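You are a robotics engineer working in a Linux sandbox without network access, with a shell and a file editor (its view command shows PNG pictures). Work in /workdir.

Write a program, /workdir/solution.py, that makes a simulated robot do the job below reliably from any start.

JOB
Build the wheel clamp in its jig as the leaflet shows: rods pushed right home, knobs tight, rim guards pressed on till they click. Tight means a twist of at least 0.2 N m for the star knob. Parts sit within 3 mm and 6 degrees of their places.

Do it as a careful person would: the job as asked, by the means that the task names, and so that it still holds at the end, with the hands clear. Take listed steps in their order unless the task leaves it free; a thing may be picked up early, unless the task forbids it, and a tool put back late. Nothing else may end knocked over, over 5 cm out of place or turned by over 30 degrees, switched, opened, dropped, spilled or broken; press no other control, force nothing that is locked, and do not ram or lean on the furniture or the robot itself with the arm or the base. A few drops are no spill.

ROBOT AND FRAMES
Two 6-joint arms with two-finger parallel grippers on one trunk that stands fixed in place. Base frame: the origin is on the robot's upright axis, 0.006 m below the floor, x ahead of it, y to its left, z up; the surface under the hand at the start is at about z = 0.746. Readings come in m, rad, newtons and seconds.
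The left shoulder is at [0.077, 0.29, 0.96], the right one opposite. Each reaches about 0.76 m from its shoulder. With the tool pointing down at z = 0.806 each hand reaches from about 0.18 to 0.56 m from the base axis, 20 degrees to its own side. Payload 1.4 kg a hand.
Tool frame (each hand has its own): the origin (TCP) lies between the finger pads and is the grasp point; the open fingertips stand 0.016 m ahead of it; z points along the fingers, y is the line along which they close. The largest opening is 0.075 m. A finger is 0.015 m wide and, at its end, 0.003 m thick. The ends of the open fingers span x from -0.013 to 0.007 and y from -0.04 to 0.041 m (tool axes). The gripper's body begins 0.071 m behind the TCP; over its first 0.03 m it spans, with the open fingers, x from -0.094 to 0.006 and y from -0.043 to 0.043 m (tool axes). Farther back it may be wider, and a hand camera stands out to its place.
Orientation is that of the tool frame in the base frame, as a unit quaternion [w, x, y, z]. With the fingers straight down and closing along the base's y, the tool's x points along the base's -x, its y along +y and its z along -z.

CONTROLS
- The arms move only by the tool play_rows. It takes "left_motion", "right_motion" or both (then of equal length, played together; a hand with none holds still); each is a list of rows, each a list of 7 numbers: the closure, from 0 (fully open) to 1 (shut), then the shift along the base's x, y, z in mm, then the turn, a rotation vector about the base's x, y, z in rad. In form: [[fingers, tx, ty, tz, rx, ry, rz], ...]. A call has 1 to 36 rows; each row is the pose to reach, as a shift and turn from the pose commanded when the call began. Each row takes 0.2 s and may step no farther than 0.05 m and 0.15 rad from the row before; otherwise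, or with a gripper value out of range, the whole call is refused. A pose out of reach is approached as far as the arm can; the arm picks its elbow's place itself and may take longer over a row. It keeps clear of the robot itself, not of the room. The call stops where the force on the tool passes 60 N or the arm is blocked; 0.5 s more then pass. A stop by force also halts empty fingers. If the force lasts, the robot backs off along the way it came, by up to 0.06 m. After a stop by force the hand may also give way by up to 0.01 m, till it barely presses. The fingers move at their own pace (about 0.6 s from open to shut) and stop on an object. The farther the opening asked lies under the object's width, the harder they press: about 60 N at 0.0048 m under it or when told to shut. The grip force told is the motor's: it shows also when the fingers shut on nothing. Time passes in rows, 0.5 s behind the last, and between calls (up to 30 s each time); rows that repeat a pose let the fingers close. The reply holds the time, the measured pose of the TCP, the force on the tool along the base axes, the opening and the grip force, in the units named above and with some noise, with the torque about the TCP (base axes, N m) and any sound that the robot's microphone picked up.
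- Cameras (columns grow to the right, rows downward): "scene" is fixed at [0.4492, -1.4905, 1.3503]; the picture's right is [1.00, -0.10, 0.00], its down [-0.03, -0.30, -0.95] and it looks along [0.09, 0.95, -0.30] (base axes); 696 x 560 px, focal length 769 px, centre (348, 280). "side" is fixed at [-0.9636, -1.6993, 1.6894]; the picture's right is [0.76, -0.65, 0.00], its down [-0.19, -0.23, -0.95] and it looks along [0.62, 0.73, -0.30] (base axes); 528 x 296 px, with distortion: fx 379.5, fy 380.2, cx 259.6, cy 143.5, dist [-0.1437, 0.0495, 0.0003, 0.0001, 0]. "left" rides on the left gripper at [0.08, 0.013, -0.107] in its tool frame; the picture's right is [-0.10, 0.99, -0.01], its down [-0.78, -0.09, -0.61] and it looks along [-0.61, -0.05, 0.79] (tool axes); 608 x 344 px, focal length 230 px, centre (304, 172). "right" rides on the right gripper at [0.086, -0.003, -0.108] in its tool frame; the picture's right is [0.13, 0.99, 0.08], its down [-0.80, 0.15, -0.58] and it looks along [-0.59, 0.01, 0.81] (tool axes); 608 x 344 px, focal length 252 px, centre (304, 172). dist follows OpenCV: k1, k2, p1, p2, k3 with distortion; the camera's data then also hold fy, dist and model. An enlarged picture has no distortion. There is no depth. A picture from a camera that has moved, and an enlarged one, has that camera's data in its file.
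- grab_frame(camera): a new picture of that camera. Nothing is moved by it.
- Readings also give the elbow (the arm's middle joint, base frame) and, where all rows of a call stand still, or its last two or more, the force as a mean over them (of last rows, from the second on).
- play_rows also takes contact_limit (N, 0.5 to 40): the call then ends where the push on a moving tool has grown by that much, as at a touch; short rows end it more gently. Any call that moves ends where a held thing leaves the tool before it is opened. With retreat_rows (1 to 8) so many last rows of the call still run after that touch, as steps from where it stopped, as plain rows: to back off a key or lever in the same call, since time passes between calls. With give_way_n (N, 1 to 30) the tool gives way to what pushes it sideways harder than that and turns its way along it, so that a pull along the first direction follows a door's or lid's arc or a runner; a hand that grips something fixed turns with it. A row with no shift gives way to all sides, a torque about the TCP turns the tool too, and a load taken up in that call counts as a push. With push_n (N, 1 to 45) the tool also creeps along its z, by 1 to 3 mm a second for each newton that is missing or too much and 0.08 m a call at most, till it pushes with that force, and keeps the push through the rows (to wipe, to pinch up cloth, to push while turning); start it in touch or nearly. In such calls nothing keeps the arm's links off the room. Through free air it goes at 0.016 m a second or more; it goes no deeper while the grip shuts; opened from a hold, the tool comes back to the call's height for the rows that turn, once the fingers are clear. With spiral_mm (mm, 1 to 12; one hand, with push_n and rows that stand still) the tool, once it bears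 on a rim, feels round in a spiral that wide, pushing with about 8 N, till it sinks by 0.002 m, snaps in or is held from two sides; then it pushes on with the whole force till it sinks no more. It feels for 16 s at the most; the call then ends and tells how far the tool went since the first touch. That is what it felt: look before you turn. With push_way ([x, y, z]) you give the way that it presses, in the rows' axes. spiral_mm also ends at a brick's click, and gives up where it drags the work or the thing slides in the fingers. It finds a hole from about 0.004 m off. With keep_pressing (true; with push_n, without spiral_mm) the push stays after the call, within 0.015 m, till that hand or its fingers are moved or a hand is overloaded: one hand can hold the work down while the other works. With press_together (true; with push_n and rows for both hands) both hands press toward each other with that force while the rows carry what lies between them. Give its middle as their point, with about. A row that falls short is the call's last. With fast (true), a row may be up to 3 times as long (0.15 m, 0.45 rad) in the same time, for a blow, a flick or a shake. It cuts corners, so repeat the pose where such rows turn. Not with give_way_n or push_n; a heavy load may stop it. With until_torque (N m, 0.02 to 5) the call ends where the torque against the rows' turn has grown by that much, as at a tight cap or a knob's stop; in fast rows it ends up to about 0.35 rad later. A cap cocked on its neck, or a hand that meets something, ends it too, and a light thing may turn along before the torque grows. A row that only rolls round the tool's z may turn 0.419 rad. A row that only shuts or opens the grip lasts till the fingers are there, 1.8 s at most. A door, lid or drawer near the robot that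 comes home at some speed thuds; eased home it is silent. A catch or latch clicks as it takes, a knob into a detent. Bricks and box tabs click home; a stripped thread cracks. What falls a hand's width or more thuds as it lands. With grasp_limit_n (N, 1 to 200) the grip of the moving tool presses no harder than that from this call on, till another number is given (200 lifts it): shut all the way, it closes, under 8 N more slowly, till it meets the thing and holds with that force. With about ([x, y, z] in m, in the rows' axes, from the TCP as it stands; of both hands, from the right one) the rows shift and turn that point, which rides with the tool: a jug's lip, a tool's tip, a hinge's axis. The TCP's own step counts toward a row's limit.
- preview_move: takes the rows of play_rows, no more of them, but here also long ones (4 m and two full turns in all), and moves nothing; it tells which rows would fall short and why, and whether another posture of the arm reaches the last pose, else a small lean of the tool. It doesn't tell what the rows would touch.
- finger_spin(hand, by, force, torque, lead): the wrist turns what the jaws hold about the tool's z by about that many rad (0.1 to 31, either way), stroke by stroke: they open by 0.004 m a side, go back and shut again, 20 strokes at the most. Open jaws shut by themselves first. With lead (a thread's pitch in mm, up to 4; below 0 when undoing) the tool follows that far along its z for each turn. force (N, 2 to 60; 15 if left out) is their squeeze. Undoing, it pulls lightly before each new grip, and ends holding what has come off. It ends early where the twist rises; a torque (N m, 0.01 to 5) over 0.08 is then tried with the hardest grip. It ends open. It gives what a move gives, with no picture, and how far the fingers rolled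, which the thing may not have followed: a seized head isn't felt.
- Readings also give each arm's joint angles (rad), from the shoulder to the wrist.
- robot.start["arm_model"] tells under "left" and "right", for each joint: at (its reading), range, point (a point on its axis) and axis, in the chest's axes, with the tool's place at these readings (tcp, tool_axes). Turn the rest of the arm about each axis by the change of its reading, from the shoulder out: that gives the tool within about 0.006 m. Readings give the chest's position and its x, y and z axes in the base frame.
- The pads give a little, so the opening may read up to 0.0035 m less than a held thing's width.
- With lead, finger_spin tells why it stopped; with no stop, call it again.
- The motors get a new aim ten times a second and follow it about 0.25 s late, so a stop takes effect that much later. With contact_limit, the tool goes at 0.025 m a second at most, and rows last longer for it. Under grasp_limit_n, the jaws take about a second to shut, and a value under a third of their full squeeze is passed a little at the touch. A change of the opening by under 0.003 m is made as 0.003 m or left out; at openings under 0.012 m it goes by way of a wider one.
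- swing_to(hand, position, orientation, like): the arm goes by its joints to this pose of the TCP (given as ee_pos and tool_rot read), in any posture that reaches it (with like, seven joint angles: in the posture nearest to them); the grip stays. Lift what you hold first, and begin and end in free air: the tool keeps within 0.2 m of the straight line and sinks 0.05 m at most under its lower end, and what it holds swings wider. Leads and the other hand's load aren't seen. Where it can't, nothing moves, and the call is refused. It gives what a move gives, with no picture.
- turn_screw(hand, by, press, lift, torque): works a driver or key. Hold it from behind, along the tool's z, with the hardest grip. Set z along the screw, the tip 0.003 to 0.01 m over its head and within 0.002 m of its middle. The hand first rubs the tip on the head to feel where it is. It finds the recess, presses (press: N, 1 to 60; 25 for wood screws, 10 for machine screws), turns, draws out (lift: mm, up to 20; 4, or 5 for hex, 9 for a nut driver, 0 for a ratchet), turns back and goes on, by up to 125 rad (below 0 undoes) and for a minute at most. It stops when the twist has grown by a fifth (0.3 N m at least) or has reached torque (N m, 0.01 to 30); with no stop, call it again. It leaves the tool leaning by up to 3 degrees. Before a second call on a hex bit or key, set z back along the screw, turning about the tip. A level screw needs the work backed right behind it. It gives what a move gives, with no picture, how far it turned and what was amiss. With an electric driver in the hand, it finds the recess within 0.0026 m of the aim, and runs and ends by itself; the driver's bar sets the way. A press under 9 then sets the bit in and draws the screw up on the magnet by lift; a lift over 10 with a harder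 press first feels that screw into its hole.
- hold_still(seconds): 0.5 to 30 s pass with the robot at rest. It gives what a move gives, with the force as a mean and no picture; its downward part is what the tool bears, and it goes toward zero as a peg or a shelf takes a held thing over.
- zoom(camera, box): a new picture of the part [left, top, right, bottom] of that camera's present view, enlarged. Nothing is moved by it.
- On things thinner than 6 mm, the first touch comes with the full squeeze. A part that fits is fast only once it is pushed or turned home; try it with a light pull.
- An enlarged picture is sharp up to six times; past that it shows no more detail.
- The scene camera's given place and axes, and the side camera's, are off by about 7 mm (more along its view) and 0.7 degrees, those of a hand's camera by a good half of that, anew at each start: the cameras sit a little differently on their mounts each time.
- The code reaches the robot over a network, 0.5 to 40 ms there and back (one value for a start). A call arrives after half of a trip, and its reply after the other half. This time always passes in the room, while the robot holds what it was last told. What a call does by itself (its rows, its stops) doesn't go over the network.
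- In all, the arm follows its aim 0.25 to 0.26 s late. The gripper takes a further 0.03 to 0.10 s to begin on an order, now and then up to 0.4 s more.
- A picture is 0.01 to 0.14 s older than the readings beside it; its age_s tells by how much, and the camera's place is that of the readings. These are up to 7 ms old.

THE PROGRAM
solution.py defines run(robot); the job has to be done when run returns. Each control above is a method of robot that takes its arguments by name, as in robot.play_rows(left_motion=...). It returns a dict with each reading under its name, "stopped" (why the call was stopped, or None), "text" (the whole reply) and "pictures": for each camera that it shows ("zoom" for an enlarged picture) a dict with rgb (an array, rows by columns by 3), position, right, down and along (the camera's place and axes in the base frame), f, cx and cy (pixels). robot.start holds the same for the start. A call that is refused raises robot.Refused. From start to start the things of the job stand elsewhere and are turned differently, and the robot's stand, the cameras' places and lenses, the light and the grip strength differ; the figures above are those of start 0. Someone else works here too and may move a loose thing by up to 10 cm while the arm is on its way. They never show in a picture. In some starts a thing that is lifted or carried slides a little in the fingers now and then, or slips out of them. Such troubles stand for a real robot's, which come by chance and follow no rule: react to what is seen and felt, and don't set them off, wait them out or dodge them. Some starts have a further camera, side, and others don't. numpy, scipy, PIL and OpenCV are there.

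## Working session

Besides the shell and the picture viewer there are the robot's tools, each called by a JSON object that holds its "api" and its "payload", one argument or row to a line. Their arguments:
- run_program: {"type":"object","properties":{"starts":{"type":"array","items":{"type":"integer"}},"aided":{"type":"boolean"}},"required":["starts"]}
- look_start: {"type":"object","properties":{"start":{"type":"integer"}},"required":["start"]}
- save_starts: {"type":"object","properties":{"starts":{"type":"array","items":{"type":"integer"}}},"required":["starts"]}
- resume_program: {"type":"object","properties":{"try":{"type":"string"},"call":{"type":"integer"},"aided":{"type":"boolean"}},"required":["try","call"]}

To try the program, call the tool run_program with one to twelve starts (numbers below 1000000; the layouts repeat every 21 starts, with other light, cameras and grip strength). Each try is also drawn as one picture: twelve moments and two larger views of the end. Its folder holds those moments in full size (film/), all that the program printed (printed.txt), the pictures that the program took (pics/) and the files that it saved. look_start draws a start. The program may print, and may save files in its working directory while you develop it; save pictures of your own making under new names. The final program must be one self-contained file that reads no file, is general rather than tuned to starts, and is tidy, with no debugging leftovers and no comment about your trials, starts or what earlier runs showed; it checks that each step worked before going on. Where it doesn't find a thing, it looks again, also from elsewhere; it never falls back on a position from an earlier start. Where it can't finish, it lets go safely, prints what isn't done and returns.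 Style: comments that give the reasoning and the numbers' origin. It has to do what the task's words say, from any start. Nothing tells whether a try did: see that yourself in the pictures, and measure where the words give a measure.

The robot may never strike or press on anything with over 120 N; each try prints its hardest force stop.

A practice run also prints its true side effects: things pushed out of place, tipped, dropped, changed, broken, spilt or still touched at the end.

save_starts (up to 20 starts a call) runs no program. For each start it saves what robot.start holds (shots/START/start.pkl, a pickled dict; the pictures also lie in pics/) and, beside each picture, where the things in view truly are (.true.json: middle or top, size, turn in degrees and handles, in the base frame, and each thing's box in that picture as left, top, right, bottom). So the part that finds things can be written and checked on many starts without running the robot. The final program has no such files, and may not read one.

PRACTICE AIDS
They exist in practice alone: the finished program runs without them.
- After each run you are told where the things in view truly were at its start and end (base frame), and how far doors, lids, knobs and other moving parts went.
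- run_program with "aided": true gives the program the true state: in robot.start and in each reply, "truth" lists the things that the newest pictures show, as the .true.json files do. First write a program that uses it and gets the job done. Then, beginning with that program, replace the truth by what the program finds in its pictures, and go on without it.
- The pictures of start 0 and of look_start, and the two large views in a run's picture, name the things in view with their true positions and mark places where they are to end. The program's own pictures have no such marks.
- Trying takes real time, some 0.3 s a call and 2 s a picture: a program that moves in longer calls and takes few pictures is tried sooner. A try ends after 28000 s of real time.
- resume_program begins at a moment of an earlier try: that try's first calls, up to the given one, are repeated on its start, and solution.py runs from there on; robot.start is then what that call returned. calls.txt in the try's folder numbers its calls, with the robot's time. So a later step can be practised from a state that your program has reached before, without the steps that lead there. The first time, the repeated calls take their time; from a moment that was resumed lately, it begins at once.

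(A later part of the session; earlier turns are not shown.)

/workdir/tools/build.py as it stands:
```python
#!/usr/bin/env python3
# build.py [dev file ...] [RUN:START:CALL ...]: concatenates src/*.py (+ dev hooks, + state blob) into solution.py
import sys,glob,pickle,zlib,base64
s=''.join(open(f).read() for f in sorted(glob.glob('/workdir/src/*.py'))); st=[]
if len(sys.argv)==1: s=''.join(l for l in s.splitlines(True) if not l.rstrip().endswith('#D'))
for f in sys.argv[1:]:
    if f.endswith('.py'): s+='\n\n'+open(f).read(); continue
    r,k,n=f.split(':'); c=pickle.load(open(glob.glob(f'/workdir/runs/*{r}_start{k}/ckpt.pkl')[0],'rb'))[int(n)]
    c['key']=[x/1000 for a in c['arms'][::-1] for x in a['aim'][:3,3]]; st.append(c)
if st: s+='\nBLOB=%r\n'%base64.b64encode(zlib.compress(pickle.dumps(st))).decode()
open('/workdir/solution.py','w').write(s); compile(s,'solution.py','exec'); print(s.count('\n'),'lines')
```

View /workdir/v/a.png

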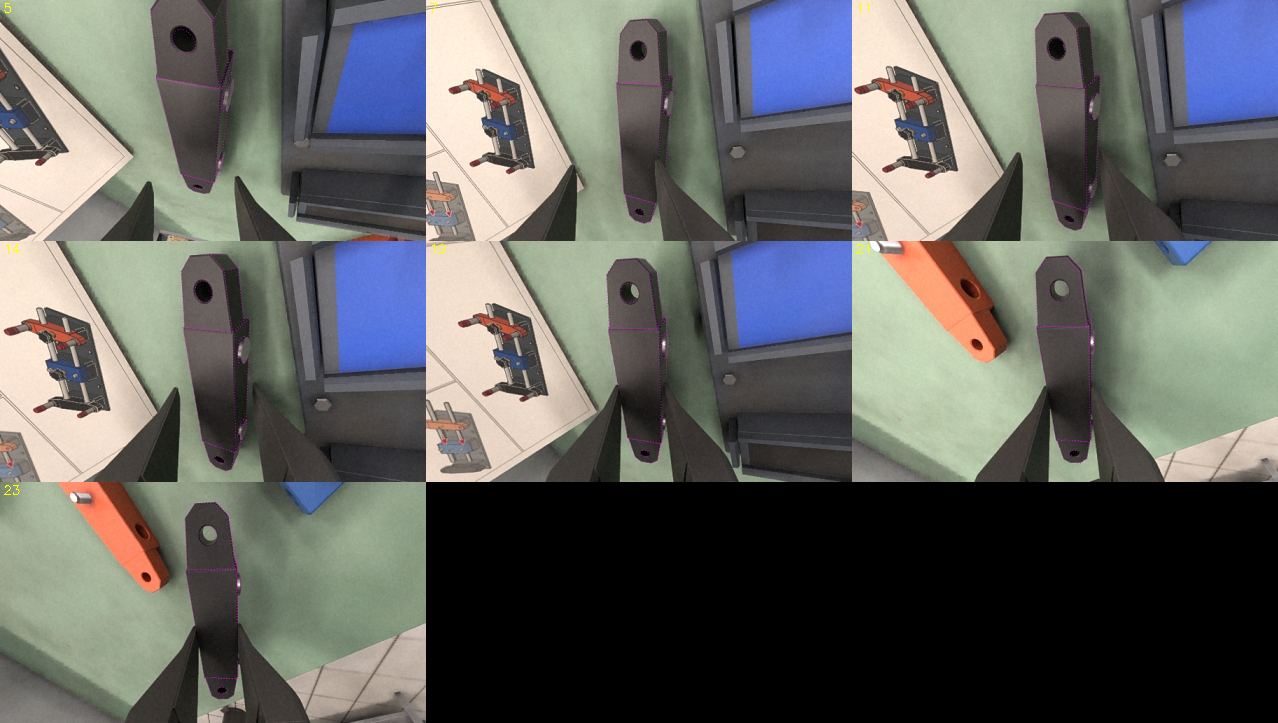

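```bash
cd /workdir && python3 tools/build.py && wc solution.py && grep -n -E "VERBOSE|ckpt|traceback|pickle|#D|\bP\(" solution.py | head -20; python3 -m pyflakes solution.py 2>/dev/null | head; ls; ls src; cat /tmp/t14.py
```

```text
2965 lines
  2965  19749 149871 solution.py
exp
pics
runs
shots
solution.py
src
start0
tools
v
10_geom.py
20_shapes.py
25_kinds.py
30_fit.py
40_arm.py
50_bench.py
60_calibrate.py
65_search.py
68_locate.py
70_survey.py
80_plan.py
85_handle.py
90_build.py
95_run.py
import sys; sys.path.insert(0,'/workdir/tools')
from dev import *
ims=[];lab=[]
for d in sorted(glob.glob('/workdir/runs/04[0359]_*')):
    C=pickle.load(open(d+'/ckpt.pkl','rb'))
    if not C: continue
    b=bench_of(C[min(C)]); L=[t for t in b.things if t.name=='leaflet']
    if not L: continue
    c=apply(L[0].T,[(0,211,300),(0,-211,300),(0,-211,0),(0,211,0)]); best=(0,None)
    g=apply(L[0].T,[(0,y,z) for y in np.linspace(-200,200,7) for z in np.linspace(10,290,5)])
    for v in load_views(d,ns=range(50,110)):
        p=v.project(g); ok=((p>0)&(p<v.size)).all(1)&(apply(inv(v.T),g)[:,2]>0)&~((abs(p[:,0]-304)<130)&(p[:,1]>230))
        if (apply(inv(v.T),c)[:,2]>0).all() and ok.sum()>best[0]: best=(ok.sum(),v)
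    if best[0]<20: continue
    v=best[1]; H=cv2.getPerspectiveTransform(np.float32(v.project(c)),np.float32([(0,0),(280,0),(280,200),(0,200)]))
    ims.append(cv2.warpPerspective(v.rgb,H,(280,200))); lab.append(d.split('start')[1])
print(len(ims)); mont(ims[:25],5,labels=lab)
```

```bash
cd /workdir && sed -i "s|    C=pickle.load|    if not os.path.exists(d+'/ckpt.pkl'): continue\n    C=pickle.load|; s|^from dev import \*|from dev import *\nimport os|" /tmp/t14.py && timeout 500 python3 /tmp/t14.py
```

```text
21
```

View /workdir/v/a.png

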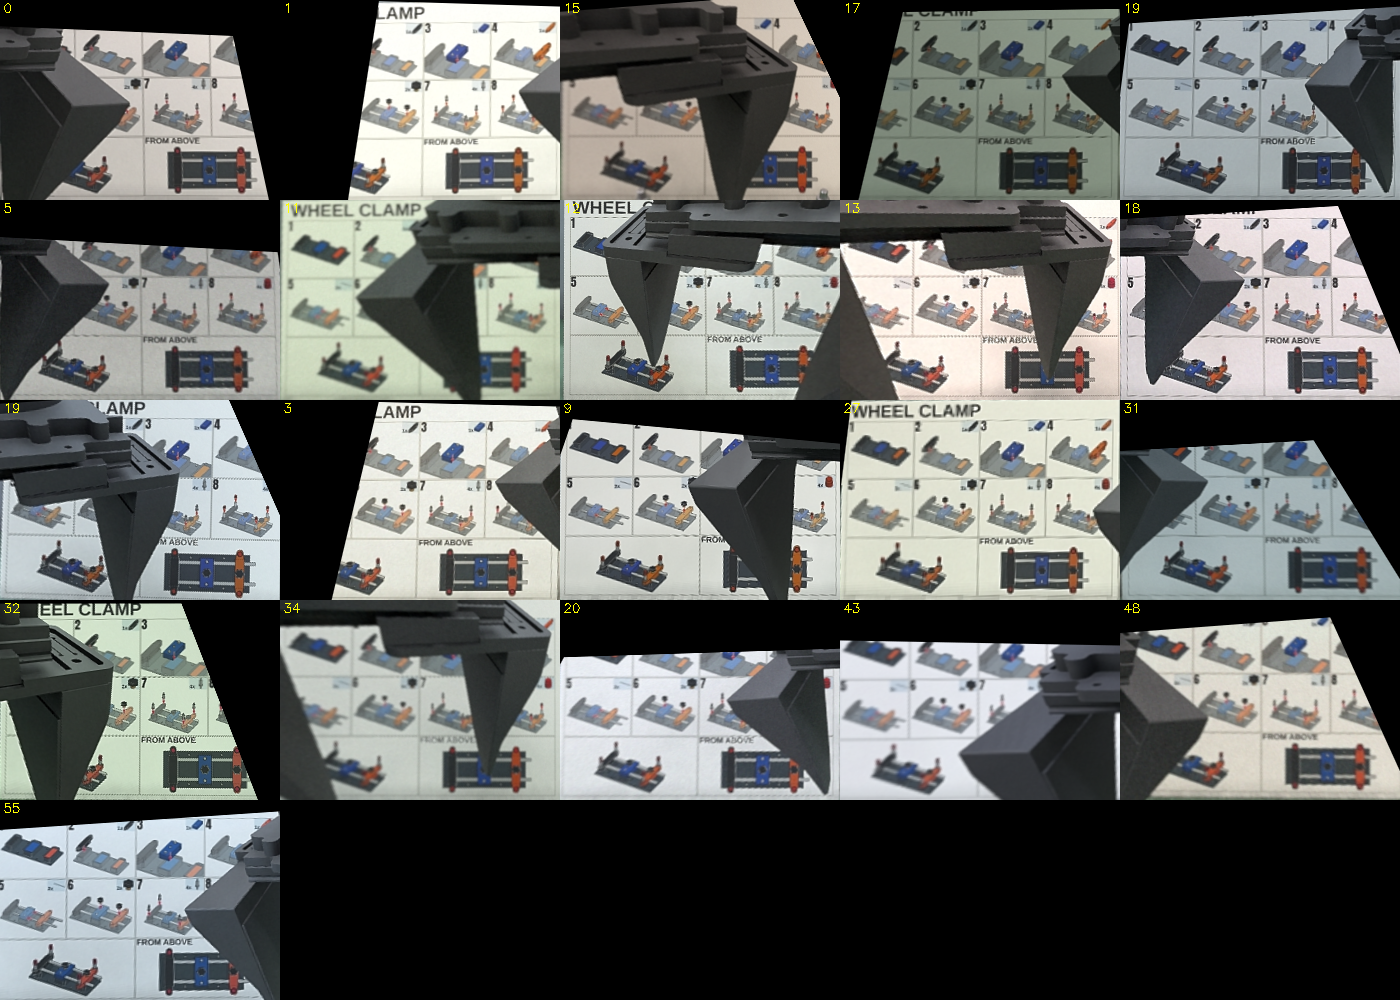

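```bash
cd /workdir && python3 tools/build.py exp/hook.py exp/full.py && cat exp/hook.py exp/full.py | head -90; cat tools/sm
```

```text
3068 lines
# ---- dev hooks ----
import pickle, time, traceback, base64, zlib
np.set_printoptions(suppress=True,precision=2,linewidth=200)
LOG=[]; PLAY=[]; CKPT={}
class Rec:
    def __init__(s,robot): s.r=robot; s.start=robot.start; s.Refused=robot.Refused; s.n=0; s.clock=0; s.last=robot.start; s.truth=robot.start.get('truth')
    def __getattr__(s,k):
        def f(**kw):
            r=getattr(s.r,k)(**kw); s.n+=1; s.clock=r.get('clock',s.clock); s.last=r
            if r.get('truth') and r.get('pictures'): s.truth=r['truth']
            extra=[l for l in r['text'].split('\n') if l and not l.startswith(('left_','right_','left joints','right joints','clock','chest','stops so far','head pan'))]
            if extra and not r.get('pictures'): print('   #%d'%s.n,k,extra)
            return r
        return f
def P(*a): print('[%d %.0fs]'%(ROBOT.n,ROBOT.clock),*a)
def tw(t): return np.r_[t[:3],t[3:]/DEG]
_look=Arm.look
def look(self,*a,**k):
    v=_look(self,*a,**k); v.n=ROBOT.n
    LOG.append(dict(n=v.n,side=self.side,f=v.f,c=v.centre+.5,T=v.T,reading=v.reading,gap=self.gap,mount=self.mount,truth=ROBOT.last.get('truth'),fits=[])); v.log=LOG[-1]
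    return v
Arm.look=look
def dev_run(body):
    def run(robot):
        global ROBOT
        ROBOT=Rec(robot); t=time.process_time()
        try: body(ROBOT)
        except Exception: print(traceback.format_exc())
        P('end; cpu %.0f'%(time.process_time()-t))
        pickle.dump(LOG,open('log.pkl','wb')); pickle.dump(PLAY,open('play.pkl','wb')); pickle.dump(CKPT,open('ckpt.pkl','wb')); print('\n'*3000)
    return run
_play=Arm.play
def play(self,aims,**k):
    try: _play(self,aims,**k)
    finally: PLAY.append(dict(n=ROBOT.n,side=self.side,aim=self.aim,reading=self.reading,force=self.force,torque=self.torque,gap=self.gap))
Arm.play=play
def state_of(b):
    return dict(firm=[s.firm for s in b.seats],lost=[t.lost for t in b.things],done=[k for k,s in enumerate(b.seats) if s.done],table=b.table,scale=b.scale,border=b.border,unseen=b.unseen,things=[(t.name,t.T,t.seat and b.seats.index(t.seat)) for t in b.things],
        arms=[dict(errors=a.errors,told_mount=a.told_mount,palette=a.palette,aim=a.aim,opening=a.opening,hold=a.hold,load=a.load and b.things.index(a.load)) for a in b.arms],
        wide=[dict(f=a.wide['f'],cx=a.wide['cx'],cy=a.wide['cy'],shape=np.shape(a.wide['rgb'])) for a in b.arms])
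def ckpt(b,tag): CKPT[ROBOT.n]=pickle.loads(pickle.dumps(state_of(b))); P('CKPT',tag)
def restore(robot):
    states=pickle.loads(zlib.decompress(base64.b64decode(BLOB)))
    c=min(states,key=lambda c:norm(np.subtract(c.get('key',0),robot.start['left_ee_pos']+robot.start['right_ee_pos'])))
    robot.start['pictures']={s:dict(w,rgb=np.zeros(w['shape'],np.uint8),right=EX,down=EY,along=EZ,position=EX) for s,w in zip(('right','left'),c['wide'])}
    b=Bench(robot); b.table,b.scale,b.border,b.unseen=c['table'],c['scale'],c['border'],c['unseen']; b.kinds=make_kinds(b.scale)
    b.things=[Thing(b.kinds[n],T) for n,T,_ in c['things']]; b.jig=b.things[0]; b.seats=make_seats(b)
    for t,(_,_,k) in zip(b.things,c['things']):
        if k is not None: t.seat=b.seats[k]; t.seat.thing=t; t.seat.done=k in c.get('done',[k])
    for s,f in zip(b.seats,c.get('firm',[])): s.firm=f
    for t,f in zip(b.things,c.get('lost',[])): t.lost=f
    for a,d in zip(b.arms,c['arms']):
        a.__dict__.update(d)
        if a.load is not None: a.load=b.things[a.load]
    return b
def true_of(th,truth=None):
    c=[t for t in truth or ROBOT.truth or [] if t['name']==th.name]
    return min(c,key=lambda t:norm(th.middle-1000*np.array(t['centre']))) if c else None
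def terr(th):
    t=true_of(th); return (th.middle-1000*np.array(t['centre'])).round(1) if t else None
run=dev_run(run)
#!/usr/bin/env python3
# sm RUN [START..]: one-line summary per start + troubles
import sys,glob,re
a=sys.argv
for d in sorted(glob.glob(f'/workdir/runs/{a[1]}_start*'),key=lambda d:int(d.split('start')[1])):
    st=d.split('start')[1]
    if a[2:] and st not in a[2:]: continue
    s=open(d+'/printed.txt').read()
    ck=[m for m in re.findall(r'\[(\d+) (\d+)s\] CKPT (.*)',s) if m[2] not in('trouble','early')]
    end=re.search(r'\[(\d+) (\d+)s\] end',s)
    print(f'== {st}: {len(ck)-1}/15 done; last',ck[-1] if ck else None,'end',end and end.groups(),'missed',s.count('MISSED'),'again',s.count('AGAIN'),'stir',s.count('STIR'),'snap',len(re.findall('snap|click',s)),'thud',s.count('thud'),'moves',s.count('] move'))
    T=re.findall(r'\[(\d+) \d+s\] TROUBLE (.*)',s); last=None; out=[]
    for n,t in T:
        if t.startswith('Traceback'):
            tb=s[s.index(f'[{n} '):]; tb=tb[tb.index('Traceback'):]; L=tb[:tb.index('CKPT')].strip().split('\n'); t=' '.join(x.strip() for x in L if x.startswith('  File'))[-45:]+' '+[x for x in L if 'Error' in x or 'Refused' in x][-1]
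        if t!=last: out.append(f'{n} {t[:150]}')
        else: out[-1]+='+'
        last=t
    if out: print('    ',' | '.join(out[:9]))
```

{"api": "run_program", "payload": {
  "starts": [42,45,46,47,49,50,51,53]
}}

```text
start 42: the program ran to its end; ended at 1931 s after 1171 calls; force stops 0; side effects: none; picture: runs/051_start42/film.png
truly, at the start (base frame, m): end bracket middle [0.624, 0.329, 0.761], turned 100.0 degrees; head carriage middle [0.361, 0.375, 0.767], turned -129.0 degrees; sliding bracket middle [0.468, 0.47, 0.767], turned 1.0 degrees; guide rod middle [0.321, 0.015, 0.752], turned -178.0 degrees; guide rod middle [0.424, 0.062, 0.752], turned -175.0 degrees; clamp claw middle [0.492, -0.306, 0.776], turned -147.0 degrees; clamp claw middle [0.569, -0.329, 0.776], turned 156.0 degrees; clamp claw middle [0.707, -0.271, 0.776], turned 81.0 degrees; clamp claw middle [0.638, -0.112, 0.776], turned 62.0 degrees; star knob middle [0.568, -0.154, 0.76], turned -154.0 degrees; star knob middle [0.721, -0.175, 0.76], turned -150.0 degrees; rim guard middle [0.479, -0.156, 0.755], turned 150.0 degrees; rim guard middle [0.325, -0.253, 0.755], turned -50.0 degrees; rim guard middle [0.422, -0.455, 0.755], turned 158.0 degrees; rim guard middle [0.407, -0.4, 0.762], turned 31.0 degrees
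truly, at the end (base frame, m): end bracket middle [0.534, 0.201, 0.792], turned -86.0 degrees; head carriage middle [0.542, 0.079, 0.799], turned -86.0 degrees; sliding bracket middle [0.549, -0.042, 0.799], turned -87.0 degrees; guide rod middle [0.58, 0.061, 0.791], turned 4.0 degrees; guide rod middle [0.506, 0.055, 0.791], turned -176.0 degrees; clamp claw middle [0.607, 0.205, 0.819], turned -166.0 degrees; clamp claw middle [0.477, -0.046, 0.819], turned 85.0 degrees; clamp claw middle [0.622, -0.037, 0.819], turned 64.0 degrees; star knob middle [0.542, 0.079, 0.821], turned -148.0 degrees; star knob middle [0.549, -0.042, 0.821], turned -158.0 degrees; rim guard middle [0.607, 0.205, 0.849], turned 101.0 degrees; rim guard middle [0.622, -0.037, 0.849], turned 84.0 degrees; rim guard middle [0.477, -0.046, 0.849], turned 125.0 degrees

start 45: the program ran to its end; ended at 1912 s after 1215 calls; force stops 0; side effects: none; picture: runs/051_start45/film.png
truly, at the start (base frame, m): end bracket middle [0.612, 0.43, 0.765], turned 52.0 degrees; head carriage middle [0.437, 0.345, 0.772], turned -149.0 degrees; sliding bracket middle [0.6, 0.256, 0.772], turned 50.0 degrees; guide rod middle [0.316, 0.05, 0.756], turned -4.0 degrees; guide rod middle [0.403, 0.046, 0.765], turned -96.0 degrees; clamp claw middle [0.59, -0.262, 0.781], turned -141.0 degrees; clamp claw middle [0.473, -0.201, 0.781], turned -112.0 degrees; clamp claw middle [0.654, -0.119, 0.781], turned -106.0 degrees; clamp claw middle [0.489, -0.424, 0.781], turned -81.0 degrees; star knob middle [0.666, -0.065, 0.764], turned -10.0 degrees; star knob middle [0.475, -0.257, 0.764], turned 3.0 degrees; rim guard middle [0.309, -0.146, 0.759], turned 172.0 degrees; rim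 guard middle [0.327, -0.289, 0.768], turned -102.0 degrees; rim guard middle [0.308, -0.385, 0.768], turned -52.0 degrees; rim guard middle [0.429, -0.501, 0.759], turned -145.0 degrees
truly, at the end (base frame, m): end bracket middle [0.542, 0.178, 0.798], turned -93.0 degrees; head carriage middle [0.535, 0.05, 0.805], turned -93.0 degrees; sliding bracket middle [0.527, -0.076, 0.805], turned 87.0 degrees; guide rod middle [0.495, 0.031, 0.797], turned -3.0 degrees; guide rod middle [0.572, 0.026, 0.797], turned -3.0 degrees; clamp claw middle [0.603, -0.08, 0.826], turned -128.0 degrees; clamp claw middle [0.617, 0.173, 0.826], turned -116.0 degrees; clamp claw middle [0.451, -0.072, 0.826], turned -107.0 degrees; clamp claw middle [0.466, 0.182, 0.826], turned -87.0 degrees; star knob middle [0.535, 0.05, 0.829], turned 1.0 degrees; star knob middle [0.527, -0.076, 0.829], turned -53.0 degrees; rim guard middle [0.451, -0.072, 0.858], turned -147.0 degrees; rim guard middle [0.617, 0.173, 0.858], turned -107.0 degrees; rim guard middle [0.603, -0.08, 0.858], turned -65.0 degrees; rim guard middle [0.466, 0.182, 0.858], turned 157.0 degrees

start 46: the program ran to its end; ended at 1890 s after 1204 calls; force stops 0; side effects: none; picture: runs/051_start46/film.png
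truly, at the start (base frame, m): end bracket middle [0.589, 0.363, 0.765], turned 127.0 degrees; head carriage middle [0.345, 0.383, 0.772], turned -112.0 degrees; sliding bracket middle [0.49, 0.254, 0.772], turned -75.0 degrees; guide rod middle [0.34, -0.002, 0.77], turned -174.0 degrees; guide rod middle [0.389, 0.003, 0.77], turned -174.0 degrees; clamp claw middle [0.504, -0.222, 0.782], turned 77.0 degrees; clamp claw middle [0.506, 0.089, 0.79], turned -122.0 degrees; clamp claw middle [0.324, -0.206, 0.782], turned -36.0 degrees; clamp claw middle [0.607, -0.345, 0.782], turned -101.0 degrees; star knob middle [0.624, -0.193, 0.765], turned 124.0 degrees; star knob middle [0.384, -0.467, 0.773], turned -78.0 degrees; rim guard middle [0.372, -0.212, 0.759], turned 107.0 degrees; rim guard middle [0.333, -0.31, 0.759], turned -109.0 degrees; rim guard middle [0.385, -0.333, 0.767], turned 92.0 degrees; rim guard middle [0.679, -0.293, 0.759], turned 105.0 degrees
truly, at the end (base frame, m): end bracket middle [0.518, 0.149, 0.798], turned -85.0 degrees; head carriage middle [0.53, 0.021, 0.805], turned -85.0 degrees; sliding bracket middle [0.542, -0.105, 0.805], turned -85.0 degrees; guide rod middle [0.571, 0.003, 0.798], turned 5.0 degrees; guide rod middle [0.493, -0.005, 0.798], turned -175.0 degrees; clamp claw middle [0.442, 0.14, 0.826], turned -19.0 degrees; clamp claw middle [0.593, 0.154, 0.826], turned -115.0 degrees; clamp claw middle [0.467, -0.112, 0.826], turned 68.0 degrees; clamp claw middle [0.618, -0.097, 0.826], turned -93.0 degrees; star knob middle [0.53, 0.021, 0.829], turned 107.0 degrees; star knob middle [0.542, -0.105, 0.829], turned -143.0 degrees; rim guard middle [0.593, 0.154, 0.858], turned 92.0 degrees; rim guard middle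 [0.442, 0.14, 0.858], turned 139.0 degrees; rim guard middle [0.618, -0.097, 0.858], turned 163.0 degrees; rim guard middle [0.467, -0.112, 0.858], turned 152.0 degrees

start 47: the program ran to its end; ended at 1858 s after 1209 calls; force stops 0; side effects: none; picture: runs/051_start47/film.png
truly, at the start (base frame, m): end bracket middle [0.659, 0.376, 0.76], turned 57.0 degrees; head carriage middle [0.408, 0.387, 0.767], turned -74.0 degrees; sliding bracket middle [0.556, 0.562, 0.767], turned -85.0 degrees; guide rod middle [0.318, 0.176, 0.751], turned 176.0 degrees; guide rod middle [0.431, 0.132, 0.751], turned -178.0 degrees; clamp claw middle [0.536, -0.213, 0.776], turned -132.0 degrees; clamp claw middle [0.516, -0.386, 0.776], turned 48.0 degrees; clamp claw middle [0.666, -0.199, 0.776], turned 79.0 degrees; clamp claw middle [0.574, -0.06, 0.776], turned 80.0 degrees; star knob middle [0.632, -0.118, 0.76], turned -147.0 degrees; star knob middle [0.504, -0.115, 0.76], turned 111.0 degrees; rim guard middle [0.355, -0.185, 0.762], turned 11.0 degrees; rim guard middle [0.297, -0.166, 0.754], turned -158.0 degrees; rim guard middle [0.354, -0.271, 0.762], turned 87.0 degrees; rim guard middle [0.311, -0.35, 0.754], turned 58.0 degrees
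truly, at the end (base frame, m): end bracket middle [0.545, 0.299, 0.792], turned -91.0 degrees; head carriage middle [0.543, 0.173, 0.799], turned -91.0 degrees; sliding bracket middle [0.541, 0.05, 0.799], turned -91.0 degrees; guide rod middle [0.581, 0.151, 0.792], turned -1.0 degrees; guide rod middle [0.505, 0.153, 0.792], turned 179.0 degrees; clamp claw middle [0.471, 0.299, 0.82], turned -144.0 degrees; clamp claw middle [0.466, 0.051, 0.82], turned -94.0 degrees; clamp claw middle [0.614, 0.049, 0.82], turned 89.0 degrees; clamp claw middle [0.62, 0.296, 0.82], turned 78.0 degrees; star knob middle [0.541, 0.05, 0.822], turned -30.0 degrees; star knob middle [0.543, 0.173, 0.822], turned -151.0 degrees; rim guard middle [0.471, 0.299, 0.851], turned -110.0 degrees; rim guard middle [0.466, 0.051, 0.851], turned -141.0 degrees; rim guard middle [0.614, 0.049, 0.851], turned -142.0 degrees; rim guard middle [0.62, 0.296, 0.851], turned -81.0 degrees

start 49: the program ran to its end; ended at 1776 s after 1157 calls; force stops 0; side effects: none; picture: runs/051_start49/film.png
truly, at the start (base frame, m): end bracket middle [0.582, 0.305, 0.746], turned -35.0 degrees; head carriage middle [0.273, 0.255, 0.753], turned -16.0 degrees; sliding bracket middle [0.413, 0.311, 0.753], turned -124.0 degrees; guide rod middle [0.296, -0.057, 0.751], turned -176.0 degrees; guide rod middle [0.378, -0.088, 0.737], turned -177.0 degrees; clamp claw middle [0.519, -0.403, 0.763], turned 116.0 degrees; clamp claw middle [0.483, -0.468, 0.763], turned 171.0 degrees; clamp claw middle [0.626, -0.151, 0.763], turned 33.0 degrees; clamp claw middle [0.254, -0.19, 0.763], turned -53.0 degrees; star knob middle [0.546, -0.24, 0.746], turned 65.0 degrees; star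 knob middle [0.602, -0.294, 0.746], turned -46.0 degrees; rim guard middle [0.266, -0.276, 0.74], turned 159.0 degrees; rim guard middle [0.314, -0.281, 0.74], turned -94.0 degrees; rim guard middle [0.34, -0.479, 0.75], turned -99.0 degrees; rim guard middle [0.421, -0.552, 0.74], turned 39.0 degrees
truly, at the end (base frame, m): end bracket middle [0.478, 0.088, 0.779], turned -86.0 degrees; head carriage middle [0.487, -0.039, 0.786], turned -86.0 degrees; sliding bracket middle [0.495, -0.166, 0.786], turned -86.0 degrees; guide rod middle [0.527, -0.061, 0.779], turned 4.0 degrees; guide rod middle [0.449, -0.064, 0.779], turned -176.0 degrees; clamp claw middle [0.571, -0.161, 0.807], turned -115.0 degrees; clamp claw middle [0.402, 0.082, 0.807], turned 107.0 degrees; clamp claw middle [0.42, -0.171, 0.807], turned -48.0 degrees; star knob middle [0.487, -0.039, 0.81], turned -83.0 degrees; star knob middle [0.495, -0.166, 0.81], turned 112.0 degrees; rim guard middle [0.42, -0.171, 0.839], turned 132.0 degrees; rim guard middle [0.571, -0.161, 0.839], turned -95.0 degrees; rim guard middle [0.402, 0.082, 0.839], turned 176.0 degrees

start 50: the program ran to its end; ended at 1877 s after 1169 calls; force stops 0; side effects: none; picture: runs/051_start50/film.png
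truly, at the start (base frame, m): end bracket middle [0.666, 0.368, 0.754], turned 148.0 degrees; head carriage middle [0.426, 0.538, 0.761], turned 78.0 degrees; sliding bracket middle [0.459, 0.358, 0.761], turned -74.0 degrees; guide rod middle [0.3, 0.119, 0.759], turned -2.0 degrees; guide rod middle [0.36, 0.113, 0.754], turned -93.0 degrees; clamp claw middle [0.245, -0.399, 0.771], turned 123.0 degrees; clamp claw middle [0.259, 0.123, 0.771], turned -54.0 degrees; clamp claw middle [0.561, -0.174, 0.771], turned -171.0 degrees; clamp claw middle [0.431, -0.338, 0.771], turned 68.0 degrees; star knob middle [0.609, 0.01, 0.754], turned 95.0 degrees; star knob middle [0.576, -0.123, 0.754], turned -168.0 degrees; rim guard middle [0.271, -0.082, 0.748], turned 161.0 degrees; rim guard middle [0.257, -0.213, 0.748], turned -22.0 degrees; rim guard middle [0.241, -0.257, 0.748], turned 35.0 degrees; rim guard middle [0.256, -0.344, 0.748], turned -17.0 degrees
truly, at the end (base frame, m): end bracket middle [0.495, 0.246, 0.787], turned -92.0 degrees; head carriage middle [0.492, 0.119, 0.794], turned 88.0 degrees; sliding bracket middle [0.488, -0.006, 0.794], turned -91.0 degrees; guide rod middle [0.453, 0.099, 0.786], turned -2.0 degrees; guide rod middle [0.53, 0.097, 0.786], turned -2.0 degrees; clamp claw middle [0.413, -0.004, 0.815], turned -130.0 degrees; clamp claw middle [0.42, 0.247, 0.815], turned -63.0 degrees; clamp claw middle [0.564, -0.007, 0.815], turned -172.0 degrees; clamp claw middle [0.57, 0.242, 0.815], turned 137.0 degrees; star knob middle [0.492, 0.119, 0.817], turned -173.0 degrees; star knob middle [0.488, -0.006, 0.817], turned -113.0 degrees; rim guard middle [0.57, 0.242, 0.846], turned 100.0 degrees; rim guard middle [0.413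, -0.004, 0.846], turned 156.0 degrees; rim guard middle [0.42, 0.247, 0.846], turned 87.0 degrees; rim guard middle [0.564, -0.007, 0.846], turned -152.0 degrees

start 51: the program ran to its end; ended at 1887 s after 1177 calls; force stops 0; side effects: none; picture: runs/051_start51/film.png
truly, at the start (base frame, m): end bracket middle [0.624, 0.384, 0.757], turned 62.0 degrees; head carriage middle [0.375, 0.269, 0.764], turned -45.0 degrees; sliding bracket middle [0.658, 0.209, 0.764], turned -167.0 degrees; guide rod middle [0.315, -0.003, 0.748], turned 180.0 degrees; guide rod middle [0.394, 0.004, 0.762], turned -180.0 degrees; clamp claw middle [0.629, -0.297, 0.773], turned -30.0 degrees; clamp claw middle [0.468, -0.34, 0.773], turned 4.0 degrees; clamp claw middle [0.478, -0.209, 0.773], turned 84.0 degrees; clamp claw middle [0.462, -0.395, 0.773], turned 66.0 degrees; star knob middle [0.679, -0.206, 0.757], turned -110.0 degrees; star knob middle [0.532, -0.257, 0.757], turned -139.0 degrees; rim guard middle [0.426, -0.212, 0.751], turned -86.0 degrees; rim guard middle [0.352, -0.373, 0.758], turned 72.0 degrees; rim guard middle [0.317, -0.46, 0.751], turned -79.0 degrees; rim guard middle [0.46, -0.544, 0.751], turned -19.0 degrees
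truly, at the end (base frame, m): end bracket middle [0.537, 0.136, 0.79], turned -90.0 degrees; head carriage middle [0.537, 0.009, 0.797], turned -90.0 degrees; sliding bracket middle [0.537, -0.116, 0.797], turned -90.0 degrees; guide rod middle [0.499, -0.013, 0.789], turned -180.0 degrees; guide rod middle [0.576, -0.012, 0.789], turned -180.0 degrees; clamp claw middle [0.613, -0.117, 0.818], turned -20.0 degrees; clamp claw middle [0.462, 0.134, 0.818], turned 37.0 degrees; clamp claw middle [0.613, 0.135, 0.818], turned 122.0 degrees; clamp claw middle [0.462, -0.116, 0.818], turned 61.0 degrees; star knob middle [0.537, -0.116, 0.82], turned 2.0 degrees; star knob middle [0.537, 0.009, 0.82], turned -43.0 degrees; rim guard middle [0.613, -0.117, 0.849], turned -51.0 degrees; rim guard middle [0.462, 0.134, 0.849], turned 171.0 degrees; rim guard middle [0.613, 0.135, 0.849], turned -165.0 degrees; rim guard middle [0.462, -0.116, 0.849], turned 147.0 degrees

start 53: the program ran to its end; ended at 1821 s after 1174 calls; force stops 0; side effects: none; picture: runs/051_start53/film.png
truly, at the start (base frame, m): end bracket middle [0.734, 0.126, 0.757], turned 102.0 degrees; head carriage middle [0.46, 0.256, 0.764], turned -33.0 degrees; sliding bracket middle [0.736, 0.271, 0.764], turned -108.0 degrees; guide rod middle [0.351, -0.042, 0.748], turned -4.0 degrees; guide rod middle [0.428, -0.056, 0.762], turned -5.0 degrees; clamp claw middle [0.432, -0.281, 0.773], turned -167.0 degrees; clamp claw middle [0.463, -0.092, 0.773], turned 165.0 degrees; clamp claw middle [0.5, -0.329, 0.773], turned 21.0 degrees; clamp claw middle [0.364, -0.249, 0.773], turned -175.0 degrees; star knob middle [0.597, -0.385, 0.757], turned 7.0 degrees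; star knob middle [0.547, -0.558, 0.757], turned -85.0 degrees; rim guard middle [0.336, -0.291, 0.751], turned 119.0 degrees; rim guard middle [0.367, -0.413, 0.759], turned 111.0 degrees; rim guard middle [0.36, -0.476, 0.759], turned -157.0 degrees; rim guard middle [0.316, -0.56, 0.751], turned 155.0 degrees
truly, at the end (base frame, m): end bracket middle [0.583, 0.06, 0.789], turned -95.0 degrees; head carriage middle [0.571, -0.065, 0.796], turned -96.0 degrees; sliding bracket middle [0.559, -0.188, 0.796], turned -96.0 degrees; guide rod middle [0.531, -0.083, 0.789], turned -5.0 degrees; guide rod middle [0.607, -0.09, 0.789], turned -5.0 degrees; clamp claw middle [0.485, -0.18, 0.817], turned -172.0 degrees; clamp claw middle [0.656, 0.051, 0.817], turned 155.0 degrees; clamp claw middle [0.633, -0.196, 0.817], turned 108.0 degrees; clamp claw middle [0.509, 0.065, 0.817], turned -173.0 degrees; star knob middle [0.571, -0.065, 0.82], turned 20.0 degrees; star knob middle [0.559, -0.188, 0.82], turned -101.0 degrees; rim guard middle [0.656, 0.051, 0.848], turned -155.0 degrees; rim guard middle [0.633, -0.196, 0.848], turned -77.0 degrees; rim guard middle [0.509, 0.065, 0.848], turned 94.0 degrees; rim guard middle [0.485, -0.18, 0.848], turned 116.0 degrees
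```

```bash
cd /workdir && tools/sm 051; grep -h -E "built|Stopped|Trying" runs/051_*/printed.txt
```

```text
== 42: 15/15 done; last ('1169', '1923', 'rim guard on the near claw of the sliding bracket') end ('1171', '1931') missed 0 again 0 stir 0 snap 4 thud 0 moves 20
== 45: 15/15 done; last ('1213', '1904', 'rim guard on the near claw of the sliding bracket') end ('1215', '1912') missed 1 again 0 stir 0 snap 4 thud 0 moves 23
     144 out of the right arm's reach
== 46: 15/15 done; last ('1203', '1883', 'rim guard on the near claw of the sliding bracket') end ('1204', '1890') missed 1 again 0 stir 0 snap 4 thud 0 moves 22
     298 a sliding bracket is not in its seat
== 47: 15/15 done; last ('1207', '1851', 'rim guard on the near claw of the sliding bracket') end ('1209', '1858') missed 1 again 1 stir 0 snap 4 thud 0 moves 20
     1095 the right arm did not get there (it fell short)
== 49: 15/15 done; last ('1156', '1769', 'rim guard on the near claw of the sliding bracket') end ('1157', '1776') missed 0 again 0 stir 0 snap 4 thud 0 moves 21
== 50: 15/15 done; last ('1167', '1869', 'rim guard on the near claw of the sliding bracket') end ('1169', '1877') missed 0 again 0 stir 0 snap 4 thud 0 moves 22
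     173 the end bracket cannot be put down as it is held
== 51: 15/15 done; last ('1175', '1880', 'rim guard on the near claw of the sliding bracket') end ('1177', '1887') missed 2 again 0 stir 0 snap 4 thud 0 moves 22
     1020 a rim guard is not between the fingers
== 53: 15/15 done; last ('1173', '1815', 'rim guard on the near claw of the sliding bracket') end ('1174', '1822') missed 1 again 0 stir 0 snap 4 thud 0 moves 22
The clamp is built.
Trying again: out of the right arm's reach
The clamp is built.
Trying again: a sliding bracket is not in its seat
The clamp is built.
Trying again: the right arm did not get there (it fell short)
The clamp is built.
The clamp is built.
Trying again: the end bracket cannot be put down as it is held
The clamp is built.
Trying again: a rim guard is not between the fingers
The clamp is built.
The clamp is built.
```

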